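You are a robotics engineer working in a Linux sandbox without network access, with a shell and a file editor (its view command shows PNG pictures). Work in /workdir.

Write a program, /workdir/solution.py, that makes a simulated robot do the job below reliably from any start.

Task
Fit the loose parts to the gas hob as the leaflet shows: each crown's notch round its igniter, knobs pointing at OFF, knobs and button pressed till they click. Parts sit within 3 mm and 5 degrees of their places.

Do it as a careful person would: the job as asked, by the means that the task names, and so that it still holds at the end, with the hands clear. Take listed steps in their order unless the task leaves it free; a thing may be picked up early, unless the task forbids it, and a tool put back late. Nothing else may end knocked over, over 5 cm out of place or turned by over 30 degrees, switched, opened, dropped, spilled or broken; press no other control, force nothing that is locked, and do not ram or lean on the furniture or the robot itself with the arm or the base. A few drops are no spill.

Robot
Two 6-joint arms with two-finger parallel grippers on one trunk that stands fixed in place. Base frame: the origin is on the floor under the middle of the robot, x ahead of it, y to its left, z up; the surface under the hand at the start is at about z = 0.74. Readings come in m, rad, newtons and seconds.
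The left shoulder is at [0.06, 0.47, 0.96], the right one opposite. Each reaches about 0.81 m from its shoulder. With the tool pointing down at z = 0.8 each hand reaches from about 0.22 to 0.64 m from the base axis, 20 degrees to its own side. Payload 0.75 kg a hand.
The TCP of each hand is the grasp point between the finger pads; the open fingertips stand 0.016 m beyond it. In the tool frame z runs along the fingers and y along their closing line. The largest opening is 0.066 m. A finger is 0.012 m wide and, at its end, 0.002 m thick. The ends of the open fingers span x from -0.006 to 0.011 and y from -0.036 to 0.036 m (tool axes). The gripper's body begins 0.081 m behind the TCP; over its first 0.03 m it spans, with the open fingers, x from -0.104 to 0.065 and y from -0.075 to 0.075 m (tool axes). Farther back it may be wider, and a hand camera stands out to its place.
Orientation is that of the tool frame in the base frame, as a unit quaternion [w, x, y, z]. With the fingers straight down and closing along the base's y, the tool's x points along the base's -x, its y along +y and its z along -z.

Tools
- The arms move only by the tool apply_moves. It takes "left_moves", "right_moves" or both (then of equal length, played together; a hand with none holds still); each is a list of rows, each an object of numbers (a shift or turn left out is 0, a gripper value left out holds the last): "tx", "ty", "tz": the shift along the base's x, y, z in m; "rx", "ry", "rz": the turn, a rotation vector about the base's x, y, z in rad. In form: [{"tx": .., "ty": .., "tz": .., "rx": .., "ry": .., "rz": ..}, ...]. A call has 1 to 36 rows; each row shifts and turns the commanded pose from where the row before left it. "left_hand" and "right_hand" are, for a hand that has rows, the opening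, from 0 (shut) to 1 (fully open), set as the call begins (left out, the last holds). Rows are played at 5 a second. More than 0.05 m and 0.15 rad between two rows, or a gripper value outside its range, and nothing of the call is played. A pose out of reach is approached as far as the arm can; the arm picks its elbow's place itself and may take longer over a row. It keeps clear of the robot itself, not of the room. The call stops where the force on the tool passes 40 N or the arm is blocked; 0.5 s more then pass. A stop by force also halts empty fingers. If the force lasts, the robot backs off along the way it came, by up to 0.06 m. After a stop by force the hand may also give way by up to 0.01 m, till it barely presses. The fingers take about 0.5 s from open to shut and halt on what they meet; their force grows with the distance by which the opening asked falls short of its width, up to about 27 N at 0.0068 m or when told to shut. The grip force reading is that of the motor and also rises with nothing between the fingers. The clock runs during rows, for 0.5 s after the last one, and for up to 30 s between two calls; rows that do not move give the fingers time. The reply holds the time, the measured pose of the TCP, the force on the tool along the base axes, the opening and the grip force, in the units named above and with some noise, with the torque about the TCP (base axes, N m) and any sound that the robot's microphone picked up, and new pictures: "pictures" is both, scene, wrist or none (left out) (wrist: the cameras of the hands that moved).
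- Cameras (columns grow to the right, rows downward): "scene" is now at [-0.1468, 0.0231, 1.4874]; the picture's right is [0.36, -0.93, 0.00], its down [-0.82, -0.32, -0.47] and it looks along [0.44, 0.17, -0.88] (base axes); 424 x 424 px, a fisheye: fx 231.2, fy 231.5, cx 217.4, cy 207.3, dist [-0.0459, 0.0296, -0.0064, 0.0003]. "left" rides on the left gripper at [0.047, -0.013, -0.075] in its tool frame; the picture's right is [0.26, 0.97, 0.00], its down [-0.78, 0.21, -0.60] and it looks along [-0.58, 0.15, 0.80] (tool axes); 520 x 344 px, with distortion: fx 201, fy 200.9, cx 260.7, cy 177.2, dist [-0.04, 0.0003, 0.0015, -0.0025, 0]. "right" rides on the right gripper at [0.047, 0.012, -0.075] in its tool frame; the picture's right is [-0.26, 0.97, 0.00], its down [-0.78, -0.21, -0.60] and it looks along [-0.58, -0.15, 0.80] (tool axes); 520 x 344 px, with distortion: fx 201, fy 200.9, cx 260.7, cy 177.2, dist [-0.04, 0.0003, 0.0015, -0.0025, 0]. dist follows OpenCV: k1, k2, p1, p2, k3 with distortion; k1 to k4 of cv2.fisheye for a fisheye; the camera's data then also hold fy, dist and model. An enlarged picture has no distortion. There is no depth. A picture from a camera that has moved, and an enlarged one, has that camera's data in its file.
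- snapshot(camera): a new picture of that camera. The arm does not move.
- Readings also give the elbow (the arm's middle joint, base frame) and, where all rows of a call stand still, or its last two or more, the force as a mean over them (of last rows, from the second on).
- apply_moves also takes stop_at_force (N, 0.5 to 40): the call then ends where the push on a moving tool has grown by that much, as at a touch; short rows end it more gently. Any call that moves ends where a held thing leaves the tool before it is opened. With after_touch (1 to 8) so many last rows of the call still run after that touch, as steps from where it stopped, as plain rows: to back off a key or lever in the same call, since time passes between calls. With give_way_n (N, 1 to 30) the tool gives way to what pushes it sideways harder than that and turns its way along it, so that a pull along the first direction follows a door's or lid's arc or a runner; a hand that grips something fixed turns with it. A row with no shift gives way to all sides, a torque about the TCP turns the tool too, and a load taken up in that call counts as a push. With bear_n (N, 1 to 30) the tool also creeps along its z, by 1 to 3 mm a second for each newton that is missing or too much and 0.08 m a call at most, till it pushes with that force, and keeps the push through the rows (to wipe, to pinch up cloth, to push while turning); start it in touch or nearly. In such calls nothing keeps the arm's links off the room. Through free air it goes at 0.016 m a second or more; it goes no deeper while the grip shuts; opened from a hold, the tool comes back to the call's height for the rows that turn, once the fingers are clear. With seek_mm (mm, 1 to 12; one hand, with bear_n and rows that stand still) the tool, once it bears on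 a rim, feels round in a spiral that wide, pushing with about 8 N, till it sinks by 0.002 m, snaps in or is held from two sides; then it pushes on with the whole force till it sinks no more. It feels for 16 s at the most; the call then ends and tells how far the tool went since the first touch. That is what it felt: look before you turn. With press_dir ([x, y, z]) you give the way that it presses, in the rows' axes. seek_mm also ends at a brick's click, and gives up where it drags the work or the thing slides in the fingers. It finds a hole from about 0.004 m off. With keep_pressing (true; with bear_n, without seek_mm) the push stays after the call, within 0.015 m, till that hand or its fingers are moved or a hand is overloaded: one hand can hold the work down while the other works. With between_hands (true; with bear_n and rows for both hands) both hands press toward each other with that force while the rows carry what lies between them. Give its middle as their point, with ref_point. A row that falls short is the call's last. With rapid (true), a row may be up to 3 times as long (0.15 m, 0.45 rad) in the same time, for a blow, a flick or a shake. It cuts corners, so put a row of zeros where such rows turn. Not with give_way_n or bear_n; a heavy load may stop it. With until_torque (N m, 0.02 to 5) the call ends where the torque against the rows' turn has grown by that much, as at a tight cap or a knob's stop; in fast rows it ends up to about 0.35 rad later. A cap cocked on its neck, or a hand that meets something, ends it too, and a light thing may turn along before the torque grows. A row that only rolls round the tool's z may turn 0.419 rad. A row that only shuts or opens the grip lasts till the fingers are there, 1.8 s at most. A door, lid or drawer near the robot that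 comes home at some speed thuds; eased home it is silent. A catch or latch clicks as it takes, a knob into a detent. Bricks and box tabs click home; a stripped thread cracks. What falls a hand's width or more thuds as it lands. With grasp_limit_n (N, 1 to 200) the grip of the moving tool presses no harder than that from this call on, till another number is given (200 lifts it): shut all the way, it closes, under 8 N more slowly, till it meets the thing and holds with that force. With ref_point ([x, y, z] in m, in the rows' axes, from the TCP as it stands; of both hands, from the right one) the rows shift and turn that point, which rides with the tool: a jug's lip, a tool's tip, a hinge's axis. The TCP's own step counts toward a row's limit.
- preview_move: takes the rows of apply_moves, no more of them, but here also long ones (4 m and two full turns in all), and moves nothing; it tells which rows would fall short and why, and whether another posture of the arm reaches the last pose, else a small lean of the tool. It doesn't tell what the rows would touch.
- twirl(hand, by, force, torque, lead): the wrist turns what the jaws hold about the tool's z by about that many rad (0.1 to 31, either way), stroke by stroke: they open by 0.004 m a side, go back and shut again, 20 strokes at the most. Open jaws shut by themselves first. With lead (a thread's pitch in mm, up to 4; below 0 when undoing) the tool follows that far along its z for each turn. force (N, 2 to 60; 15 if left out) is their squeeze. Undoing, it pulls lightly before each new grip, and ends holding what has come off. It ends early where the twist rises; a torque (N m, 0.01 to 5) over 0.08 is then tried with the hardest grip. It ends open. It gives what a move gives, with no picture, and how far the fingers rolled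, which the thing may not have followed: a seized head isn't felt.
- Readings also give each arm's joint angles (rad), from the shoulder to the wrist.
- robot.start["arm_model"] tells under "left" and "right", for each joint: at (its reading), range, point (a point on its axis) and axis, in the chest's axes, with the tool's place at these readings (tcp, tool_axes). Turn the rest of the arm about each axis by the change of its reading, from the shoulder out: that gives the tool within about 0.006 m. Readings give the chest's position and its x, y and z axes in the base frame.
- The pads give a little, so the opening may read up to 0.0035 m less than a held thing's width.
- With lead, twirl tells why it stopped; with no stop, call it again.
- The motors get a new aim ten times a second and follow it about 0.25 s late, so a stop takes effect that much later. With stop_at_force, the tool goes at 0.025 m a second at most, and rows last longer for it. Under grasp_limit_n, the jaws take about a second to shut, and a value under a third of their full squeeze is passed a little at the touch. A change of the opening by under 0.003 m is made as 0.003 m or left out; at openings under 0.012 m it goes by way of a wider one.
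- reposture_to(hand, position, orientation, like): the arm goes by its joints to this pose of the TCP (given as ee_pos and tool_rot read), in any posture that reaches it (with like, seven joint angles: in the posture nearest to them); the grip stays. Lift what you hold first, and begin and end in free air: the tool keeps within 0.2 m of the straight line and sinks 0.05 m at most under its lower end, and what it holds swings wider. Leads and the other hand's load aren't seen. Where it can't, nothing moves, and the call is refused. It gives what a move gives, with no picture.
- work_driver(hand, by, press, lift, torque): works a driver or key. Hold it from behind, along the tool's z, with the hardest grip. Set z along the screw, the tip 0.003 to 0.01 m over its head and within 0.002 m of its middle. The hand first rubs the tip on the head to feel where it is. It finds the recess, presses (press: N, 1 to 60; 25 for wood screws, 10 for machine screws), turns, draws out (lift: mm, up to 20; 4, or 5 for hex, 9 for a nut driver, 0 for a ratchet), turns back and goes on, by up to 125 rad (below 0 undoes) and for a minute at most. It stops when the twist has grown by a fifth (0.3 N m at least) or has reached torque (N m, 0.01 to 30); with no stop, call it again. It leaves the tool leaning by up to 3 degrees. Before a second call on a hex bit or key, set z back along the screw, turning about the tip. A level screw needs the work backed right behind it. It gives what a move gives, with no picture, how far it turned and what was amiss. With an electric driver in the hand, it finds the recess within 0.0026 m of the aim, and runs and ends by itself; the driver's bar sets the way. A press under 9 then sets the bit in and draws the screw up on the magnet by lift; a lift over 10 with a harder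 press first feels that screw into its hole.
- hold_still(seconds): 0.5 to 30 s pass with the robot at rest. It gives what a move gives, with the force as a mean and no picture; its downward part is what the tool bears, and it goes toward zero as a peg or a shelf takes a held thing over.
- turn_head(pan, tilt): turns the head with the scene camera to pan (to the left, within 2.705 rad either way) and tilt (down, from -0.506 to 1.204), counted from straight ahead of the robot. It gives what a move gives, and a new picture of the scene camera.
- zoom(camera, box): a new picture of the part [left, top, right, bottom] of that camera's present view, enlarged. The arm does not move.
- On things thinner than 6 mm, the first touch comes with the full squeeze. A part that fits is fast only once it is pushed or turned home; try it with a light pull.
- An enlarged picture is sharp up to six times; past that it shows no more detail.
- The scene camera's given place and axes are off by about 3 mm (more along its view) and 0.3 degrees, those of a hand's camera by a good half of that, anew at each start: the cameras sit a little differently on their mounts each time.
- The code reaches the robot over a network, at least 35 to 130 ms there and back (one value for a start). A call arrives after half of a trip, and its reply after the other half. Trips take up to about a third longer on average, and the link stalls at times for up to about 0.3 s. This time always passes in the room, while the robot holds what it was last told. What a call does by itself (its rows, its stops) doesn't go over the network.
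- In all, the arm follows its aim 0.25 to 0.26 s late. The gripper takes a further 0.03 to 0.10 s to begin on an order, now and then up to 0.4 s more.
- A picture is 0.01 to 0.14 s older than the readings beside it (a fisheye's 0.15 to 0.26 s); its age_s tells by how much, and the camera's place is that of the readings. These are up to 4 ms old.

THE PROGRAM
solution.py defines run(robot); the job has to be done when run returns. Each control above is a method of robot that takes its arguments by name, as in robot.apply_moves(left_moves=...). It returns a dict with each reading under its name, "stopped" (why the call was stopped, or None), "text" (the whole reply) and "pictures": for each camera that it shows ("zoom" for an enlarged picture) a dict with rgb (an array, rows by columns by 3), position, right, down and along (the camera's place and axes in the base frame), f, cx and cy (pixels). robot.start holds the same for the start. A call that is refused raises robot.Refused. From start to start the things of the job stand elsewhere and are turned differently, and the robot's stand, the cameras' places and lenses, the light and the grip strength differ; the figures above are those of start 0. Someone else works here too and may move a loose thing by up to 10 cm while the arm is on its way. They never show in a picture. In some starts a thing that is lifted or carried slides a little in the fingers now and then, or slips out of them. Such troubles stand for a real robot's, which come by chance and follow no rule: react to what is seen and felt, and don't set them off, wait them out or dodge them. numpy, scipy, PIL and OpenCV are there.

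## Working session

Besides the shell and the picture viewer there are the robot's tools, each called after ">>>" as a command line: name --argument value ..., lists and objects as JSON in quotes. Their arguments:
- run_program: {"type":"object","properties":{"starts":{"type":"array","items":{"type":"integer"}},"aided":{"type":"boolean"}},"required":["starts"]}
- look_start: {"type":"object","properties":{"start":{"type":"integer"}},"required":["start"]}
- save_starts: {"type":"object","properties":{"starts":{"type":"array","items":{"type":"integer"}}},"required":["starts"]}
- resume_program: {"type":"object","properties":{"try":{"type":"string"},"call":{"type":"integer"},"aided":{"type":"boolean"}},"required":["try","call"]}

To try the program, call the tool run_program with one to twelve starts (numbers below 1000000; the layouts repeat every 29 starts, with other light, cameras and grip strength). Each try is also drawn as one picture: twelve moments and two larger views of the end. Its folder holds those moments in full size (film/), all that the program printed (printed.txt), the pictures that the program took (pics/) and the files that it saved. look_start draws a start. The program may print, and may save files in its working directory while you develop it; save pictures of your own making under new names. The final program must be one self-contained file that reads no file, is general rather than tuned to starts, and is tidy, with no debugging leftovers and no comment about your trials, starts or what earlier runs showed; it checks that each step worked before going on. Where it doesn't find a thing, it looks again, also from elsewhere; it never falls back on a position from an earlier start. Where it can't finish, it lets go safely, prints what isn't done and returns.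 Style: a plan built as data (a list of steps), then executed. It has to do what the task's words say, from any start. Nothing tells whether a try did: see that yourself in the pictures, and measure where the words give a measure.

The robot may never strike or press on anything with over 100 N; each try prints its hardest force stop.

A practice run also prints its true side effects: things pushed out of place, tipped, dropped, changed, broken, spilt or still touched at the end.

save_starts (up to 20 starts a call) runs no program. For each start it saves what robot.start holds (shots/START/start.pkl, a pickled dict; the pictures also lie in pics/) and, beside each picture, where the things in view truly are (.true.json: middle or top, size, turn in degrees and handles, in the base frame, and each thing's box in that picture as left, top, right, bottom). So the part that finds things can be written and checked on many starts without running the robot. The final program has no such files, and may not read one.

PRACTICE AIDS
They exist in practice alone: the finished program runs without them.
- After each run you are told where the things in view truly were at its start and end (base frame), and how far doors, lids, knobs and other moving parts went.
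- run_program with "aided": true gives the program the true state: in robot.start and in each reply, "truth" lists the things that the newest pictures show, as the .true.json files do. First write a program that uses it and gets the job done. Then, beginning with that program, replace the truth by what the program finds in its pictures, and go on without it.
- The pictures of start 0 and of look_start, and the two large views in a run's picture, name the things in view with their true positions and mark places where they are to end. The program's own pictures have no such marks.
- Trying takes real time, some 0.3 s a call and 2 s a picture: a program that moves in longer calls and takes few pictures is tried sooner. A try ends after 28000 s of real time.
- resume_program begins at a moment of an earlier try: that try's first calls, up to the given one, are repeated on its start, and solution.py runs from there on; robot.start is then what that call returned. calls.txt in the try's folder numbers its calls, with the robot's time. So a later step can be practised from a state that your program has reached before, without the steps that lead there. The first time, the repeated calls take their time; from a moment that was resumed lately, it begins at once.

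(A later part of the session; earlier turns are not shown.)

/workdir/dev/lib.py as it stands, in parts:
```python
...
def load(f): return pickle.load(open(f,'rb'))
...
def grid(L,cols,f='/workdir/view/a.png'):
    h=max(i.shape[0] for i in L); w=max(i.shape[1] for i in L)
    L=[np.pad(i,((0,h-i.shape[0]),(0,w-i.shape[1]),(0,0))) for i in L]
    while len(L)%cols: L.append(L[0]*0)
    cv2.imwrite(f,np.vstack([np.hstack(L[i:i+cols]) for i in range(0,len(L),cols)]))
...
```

>>> run_program --starts '[22,23,24,25]' --aided true

```text
start 22: the program ran to its end; ended at 308 s after 136 calls; force stops 0; side effects: none; picture: runs/019_start22/film.png
truly, at the start (base frame, m): medium burner crown middle [0.604, -0.082, 0.751], turned 178.0 degrees; medium burner cap middle [0.49, -0.367, 0.746], turned -99.0 degrees; pan support middle [0.42, 0.595, 0.763], turned -73.0 degrees; medium burner crown middle [0.337, -0.095, 0.751], turned 124.0 degrees; medium burner cap middle [0.638, -0.179, 0.746], turned -18.0 degrees; pan support middle [0.674, 0.658, 0.763], turned -112.0 degrees; small burner crown middle [0.471, -0.046, 0.751], turned -23.0 degrees; small burner cap middle [0.483, -0.136, 0.746], turned -160.0 degrees; pan support middle [0.462, 0.783, 0.763], turned 176.0 degrees; hob knob middle [0.371, -0.219, 0.752], turned 20.0 degrees; hob knob middle [0.387, -0.35, 0.752], turned -43.0 degrees; hob knob middle [0.542, -0.241, 0.752], turned -8.0 degrees; spark button cap middle [0.313, -0.205, 0.748], turned 105.0 degrees; gas hob middle [0.49, 0.25, 0.773], turned -90.0 degrees
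truly, at the end (base frame, m): medium burner crown middle [0.604, -0.082, 0.751], turned 178.0 degrees; medium burner cap middle [0.49, -0.367, 0.746], turned -99.0 degrees; pan support middle [0.42, 0.595, 0.763], turned -73.0 degrees; medium burner crown middle [0.337, -0.095, 0.751], turned 124.0 degrees; medium burner cap middle [0.638, -0.179, 0.746], turned -18.0 degrees; pan support middle [0.674, 0.658, 0.763], turned -112.0 degrees; small burner crown middle [0.471, -0.046, 0.751], turned -23.0 degrees; small burner cap middle [0.483, -0.136, 0.746], turned -160.0 degrees; pan support middle [0.462, 0.783, 0.763], turned 176.0 degrees; hob knob middle [0.428, -0.203, 0.752], turned -70.0 degrees; hob knob middle [0.387, -0.35, 0.752], turned -43.0 degrees; hob knob middle [0.454, -0.267, 0.752], turned 111.0 degrees; spark button cap middle [0.313, -0.205, 0.748], turned 105.0 degrees; gas hob middle [0.49, 0.25, 0.773], turned -90.0 degrees

start 23: the program ran to its end; ended at 408 s after 208 calls; force stops 0; side effects: none; picture: runs/019_start23/film.png
truly, at the start (base frame, m): medium burner crown middle [0.627, -0.145, 0.751], turned -99.0 degrees; medium burner cap middle [0.418, -0.222, 0.746], turned -5.0 degrees; pan support middle [0.322, 0.571, 0.763], turned -82.0 degrees; medium burner crown middle [0.32, -0.163, 0.751], turned -170.0 degrees; medium burner cap middle [0.609, -0.412, 0.746], turned 123.0 degrees; pan support middle [0.503, 0.599, 0.763], turned -86.0 degrees; small burner crown middle [0.507, -0.115, 0.751], turned -50.0 degrees; small burner cap middle [0.443, -0.321, 0.746], turned 22.0 degrees; pan support middle [0.449, 0.779, 0.763], turned 166.0 degrees; hob knob middle [0.409, -0.147, 0.752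], turned 125.0 degrees; hob knob middle [0.403, -0.415, 0.752], turned -139.0 degrees; hob knob middle [0.332, -0.268, 0.752], turned -76.0 degrees; spark button cap middle [0.541, -0.29, 0.748], turned -162.0 degrees; gas hob middle [0.44, 0.2, 0.773], turned -90.0 degrees
truly, at the end (base frame, m): medium burner crown middle [0.627, -0.145, 0.751], turned -99.0 degrees; medium burner cap middle [0.418, -0.222, 0.746], turned -5.0 degrees; pan support middle [0.322, 0.571, 0.763], turned -82.0 degrees; medium burner crown middle [0.32, -0.163, 0.751], turned -170.0 degrees; medium burner cap middle [0.609, -0.412, 0.746], turned 123.0 degrees; pan support middle [0.503, 0.599, 0.763], turned -86.0 degrees; small burner crown middle [0.507, -0.115, 0.751], turned -50.0 degrees; small burner cap middle [0.443, -0.321, 0.746], turned 22.0 degrees; pan support middle [0.449, 0.779, 0.763], turned 166.0 degrees; hob knob middle [0.437, -0.153, 0.752], turned 136.0 degrees; hob knob middle [0.47, -0.231, 0.752], turned -10.0 degrees; hob knob middle [0.298, -0.252, 0.752], turned 142.0 degrees; spark button cap middle [0.35, -0.361, 0.749], turned -159.0 degrees; gas hob middle [0.44, 0.2, 0.773], turned -90.0 degrees

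start 24: the program ran to its end; ended at 380 s after 164 calls; force stops 0; side effects: none; picture: runs/019_start24/film.png
truly, at the start (base frame, m): medium burner crown middle [0.577, -0.065, 0.751], turned -80.0 degrees; medium burner cap middle [0.525, -0.199, 0.746], turned 154.0 degrees; pan support middle [0.381, 0.602, 0.763], turned -88.0 degrees; medium burner crown middle [0.363, -0.096, 0.751], turned -84.0 degrees; medium burner cap middle [0.687, -0.148, 0.746], turned -123.0 degrees; pan support middle [0.66, 0.614, 0.763], turned -91.0 degrees; small burner crown middle [0.454, -0.044, 0.751], turned -98.0 degrees; small burner cap middle [0.579, -0.322, 0.746], turned 26.0 degrees; pan support middle [0.457, 0.824, 0.763], turned -71.0 degrees; hob knob middle [0.378, -0.283, 0.752], turned 64.0 degrees; hob knob middle [0.355, -0.198, 0.752], turned 96.0 degrees; hob knob middle [0.416, -0.218, 0.752], turned 12.0 degrees; spark button cap middle [0.458, -0.357, 0.748], turned 59.0 degrees; gas hob middle [0.49, 0.25, 0.773], turned -90.0 degrees
truly, at the end (base frame, m): medium burner crown middle [0.577, -0.065, 0.751], turned -80.0 degrees; medium burner cap middle [0.525, -0.199, 0.746], turned 154.0 degrees; pan support middle [0.381, 0.602, 0.763], turned -88.0 degrees; medium burner crown middle [0.363, -0.096, 0.751], turned -84.0 degrees; medium burner cap middle [0.687, -0.148, 0.746], turned -123.0 degrees; pan support middle [0.66, 0.614, 0.763], turned -91.0 degrees; small burner crown middle [0.454, -0.044, 0.751], turned -98.0 degrees; small burner cap middle [0.579, -0.322, 0.746], turned 26.0 degrees; pan support middle [0.457, 0.824, 0.763], turned -71.0 degrees; hob knob middle [0.3, -0.192, 0.752],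 turned 131.0 degrees; hob knob middle [0.461, 0.102, 0.798], turned 105.0 degrees; hob knob middle [0.416, -0.218, 0.752], turned 12.0 degrees; spark button cap middle [0.413, 0.153, 0.794], turned 101.0 degrees; gas hob middle [0.49, 0.25, 0.773], turned -90.0 degrees

start 25: the program ran to its end; ended at 417 s after 210 calls; force stops 0; side effects: none; picture: runs/019_start25/film.png
truly, at the start (base frame, m): medium burner crown middle [0.524, 0.038, 0.751], turned -172.0 degrees; medium burner cap middle [0.395, -0.08, 0.746], turned 83.0 degrees; pan support middle [0.343, 0.703, 0.763], turned -99.0 degrees; medium burner crown middle [0.292, 0.039, 0.751], turned -142.0 degrees; medium burner cap middle [0.584, -0.144, 0.746], turned 122.0 degrees; pan support middle [0.648, 0.71, 0.763], turned -173.0 degrees; small burner crown middle [0.399, 0.013, 0.751], turned -94.0 degrees; small burner cap middle [0.327, -0.254, 0.746], turned -173.0 degrees; pan support middle [0.348, 0.928, 0.763], turned -4.0 degrees; hob knob middle [0.307, -0.059, 0.752], turned 25.0 degrees; hob knob middle [0.299, -0.123, 0.752], turned -136.0 degrees; hob knob middle [0.472, -0.201, 0.752], turned -122.0 degrees; spark button cap middle [0.486, -0.287, 0.748], turned -149.0 degrees; gas hob middle [0.44, 0.35, 0.773], turned -90.0 degrees; gas hob leaflet middle [0.775, 0.274, 0.873], turned -82.0 degrees
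truly, at the end (base frame, m): medium burner crown middle [0.524, 0.038, 0.751], turned -172.0 degrees; medium burner cap middle [0.395, -0.08, 0.746], turned 83.0 degrees; pan support middle [0.343, 0.703, 0.763], turned -99.0 degrees; medium burner crown middle [0.292, 0.039, 0.751], turned -142.0 degrees; medium burner cap middle [0.584, -0.144, 0.746], turned 122.0 degrees; pan support middle [0.648, 0.71, 0.763], turned -173.0 degrees; small burner crown middle [0.399, 0.013, 0.751], turned -94.0 degrees; small burner cap middle [0.327, -0.254, 0.746], turned -173.0 degrees; pan support middle [0.348, 0.928, 0.763], turned -4.0 degrees; hob knob middle [0.392, -0.128, 0.752], turned -113.0 degrees; hob knob middle [0.343, -0.077, 0.752], turned 145.0 degrees; hob knob middle [0.307, -0.152, 0.757], turned 78.0 degrees; spark button cap middle [0.454, -0.109, 0.748], turned 86.0 degrees; gas hob middle [0.44, 0.35, 0.773], turned -90.0 degrees
```

```bash
cd /workdir && for s in 22 23 24 25; do echo == $s; grep -E "LIES|TROUBLE|STOPPED|joints|short" runs/019_start$s/log.txt | sed -E "s/'size'.*'yaw'/yaw/; s/'foot_top_z.*\}//" | cut -c1-190; done; grep -A8 "joints" runs/019_start22/log.txt | cut -c1-250 | head -24
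```

```text
== 22
  38    TEXT left hand out of reach, approached as far as the arm can: row 3 (row 3: joint 2 at its end (1 is at the shoulder); short by 0.005 m and 0.0 rad)
  39    TEXT left hand out of reach, approached as far as the arm can: row 9 (row 9: joint 2 at its end (1 is at the shoulder); short by 0.007 m and 0.0 rad)
  40    TEXT left hand out of reach, approached as far as the arm can: row 10 (row 10: joint 2 at its end (1 is at the shoulder); short by 0.01 m and 0.0 rad)
  40    TROUBLE the left arm didn't get through
  46    TEXT left hand out of reach, approached as far as the arm can: row 5 (row 5: joint 2 at its end (1 is at the shoulder); short by 0.007 m and 0.0 rad)
  47    TEXT left hand out of reach, approached as far as the arm can: row 11 (row 11: joint 2 at its end (1 is at the shoulder); short by 0.012 m and 0.0 rad)
  48    TROUBLE the left arm didn't get through
  80  LIES {'name': 'hob knob', 'centre': [0.454, -0.267, 0.752], yaw: 111.0, 'tilt': 180,  [ 0.4508 -0.2296  0.74  ]
 120  LIES {'name': 'hob knob', 'centre': [0.428, -0.203, 0.752], yaw: -70.0, 'tilt': 180,  [ 0.3906 -0.1698  0.74  ]
 133  joints [0.002, -0.457, 0.0, 1.881, 0.042, 1.702, -0.014] [ 0.0022 -0.458   1.8818  0.0404  1.7008 -0.0129]
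 134  joints [0.178, -0.021, 0.0, 1.848, 2.84, -1.386, -2.902] [ 0.1774 -0.0206  1.8469 -0.3019  1.3872  0.2391]
 135  joints [0.0, -0.48, 0.0, 1.988, 0.005, 1.656, -0.003] [-0.0004 -0.4794  1.9871  0.0059  1.6568 -0.0046]
== 23
  60  LIES {'name': 'spark button cap', 'centre': [0.35, -0.361, 0.749], yaw: -159.0, 'tilt': 96,  [ 0.3443 -0.361   0.74  ]
 100  LIES {'name': 'hob knob', 'centre': [0.373, -0.244, 0.752], yaw: 142.0, 'tilt': 180,  [ 0.3444 -0.281   0.74  ]
 150  LIES {'name': 'hob knob', 'centre': [0.437, -0.153, 0.752], yaw: 136.0, 'tilt': 180,  [ 0.4046 -0.121   0.74  ]
 192  LIES {'name': 'hob knob', 'centre': [0.47, -0.231, 0.752], yaw: -10.0, 'tilt': 180,  [ 0.5045 -0.2611  0.74  ]
 205  joints [-0.009, -0.506, 0.0, 1.974, 0.016, 1.627, 0.035] [-0.0084 -0.5074  1.9744  0.0156  1.6271  0.034 ]
 206  joints [0.175, 0.002, 0.0, 1.843, 2.84, -1.389, -2.902] [ 0.1733  0.0005  1.8443 -0.3005  1.3883  0.2391]
 207  joints [0.0, -0.476, 0.0, 1.984, 0.003, 1.658, -0.003] [ 0.0009 -0.4786  1.9853  0.0041  1.6576 -0.0037]
== 24
  61  LIES {'name': 'spark button cap', 'centre': [0.413, 0.153, 0.794], yaw: 101.0, 'tilt': 180,  [0.4206 0.1701 0.7855]
 103  LIES {'name': 'hob knob', 'centre': [0.461, 0.102, 0.798], yaw: 105.0, 'tilt': 180,  [0.4805 0.13   0.7855]
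 142  LIES {'name': 'hob knob', 'centre': [0.3, -0.192, 0.752], yaw: 131.0, 'tilt': 180,  [ 0.3398 -0.1897  0.74  ]
 158    TEXT left hand out of reach, approached as far as the arm can: row 33 (row 33: joint 2 at its end (1 is at the shoulder); short by 0.006 m and 0.0 rad)
 159    TEXT left hand out of reach, approached as far as the arm can: row 5 (row 5: joint 2 at its end (1 is at the shoulder); short by 0.004 m and 0.0 rad)
 160    TROUBLE the left arm didn't get through
 161  joints [0.089, -0.471, 0.0, 1.89, -0.096, 1.765, 0.014] [ 0.088  -0.4711  1.89   -0.0955  1.7645  0.0128]
 162  joints [0.18, -0.01, 0.0, 1.843, 2.836, -1.393, -2.899] [ 0.178  -0.0099  1.8414 -0.3037  1.3933  0.2419]
 163  joints [0.005, -0.478, 0.0, 1.984, 0.0, 1.66, 0.003] [ 0.0056 -0.4789  1.9844  0.0002  1.6589  0.0029]
== 25
  66  LIES {'name': 'spark button cap', 'centre': [0.454, -0.109, 0.748], yaw: 86.0, 'tilt': 180,  [ 0.4892 -0.1054  0.74  ]
 108  LIES {'name': 'hob knob', 'centre': [0.392, -0.128, 0.752], yaw: -113.0, 'tilt': 180,  [ 0.3695 -0.1659  0.74  ]
 150  LIES {'name': 'hob knob', 'centre': [0.343, -0.077, 0.752], yaw: 145.0, 'tilt': 180,  [ 0.309  -0.0662  0.74  ]
 194  LIES {'name': 'hob knob', 'centre': [0.307, -0.152, 0.757], yaw: 78.0, 'tilt': 87,  [ 0.3094 -0.1462  0.74  ]
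 207  joints [0.038, -0.513, 0.0, 1.95, 0.026, 1.663, 0.016] [ 0.0391 -0.513   1.9491  0.025   1.6635  0.0172]
 208  joints [0.176, -0.016, 0.0, 1.84, 2.838, -1.395, -2.909] [ 0.1751 -0.0157  1.8405 -0.3029  1.3936  0.2317]
 209  joints [0.002, -0.476, 0.0, 1.986, 0.002, 1.658, -0.005] [ 0.0019 -0.4773  1.9855  0.002   1.6581 -0.0047]
 133  joints [0.002, -0.457, 0.0, 1.881, 0.042, 1.702, -0.014] [ 0.0022 -0.458   1.8818  0.0404  1.7008 -0.0129]
 134  clock: 302.6
left_ee_pos: [0.3967, 0.469, 0.9947]
left_tool_rot: [-0.004, 0.002, 0.989, 0.151]
left_ft_force: [-9.0, 2.2, -2.9]
left_ft_torque: [0.04, -0.27, -0.11]
left_grip_width: 0.0562
left_finger_force: 0.1
left_joint angles: [0.178, -0.021, 0.0, 1.848, 2.84, -1.386, -2.902]
--
 134  joints [0.178, -0.021, 0.0, 1.848, 2.84, -1.386, -2.902] [ 0.1774 -0.0206  1.8469 -0.3019  1.3872  0.2391]
 135  clock: 307.2
left_ee_pos: [0.2694, 0.4689, 1.0729]
left_tool_rot: [-0.011, 0.002, 1.0, -0.003]
left_ft_force: [1.5, -0.5, -4.9]
left_ft_torque: [-0.09, -0.22, -0.02]
left_grip_width: 0.0562
left_finger_force: 0.1
left_joint angles: [0.0, -0.48, 0.0, 1.988, 0.005, 1.656, -0.003]
--
 135  joints [0.0, -0.48, 0.0, 1.988, 0.005, 1.656, -0.003] [-0.0004 -0.4794  1.9871  0.0059  1.6568 -0.0046]
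 135  FINISHED 255s clock 308.3
```

```bash
cd /workdir && cat > dev/t30.py <<'E'
exec(open('/workdir/dev/lib.py').read())
L=[]
for run,tag in [('019_start23','close0'),('019_start25','close3'),('019_start24','close0'),('019_start25','close1')]:
    F=sorted(glob.glob(f'runs/{run}/top_{tag}_*.pkl'),key=lambda f:int(f.split('_')[-1][:-4]))
    for f in [F[k] for k in (0,2,3,4,5) if k<len(F)]:
        d=load(f); L.append(cv2.resize(d['rgb'][:,:,::-1],None,fx=.6,fy=.6))
grid(L,5)
E
python3 dev/t30.py
```

```text
(no output)
```

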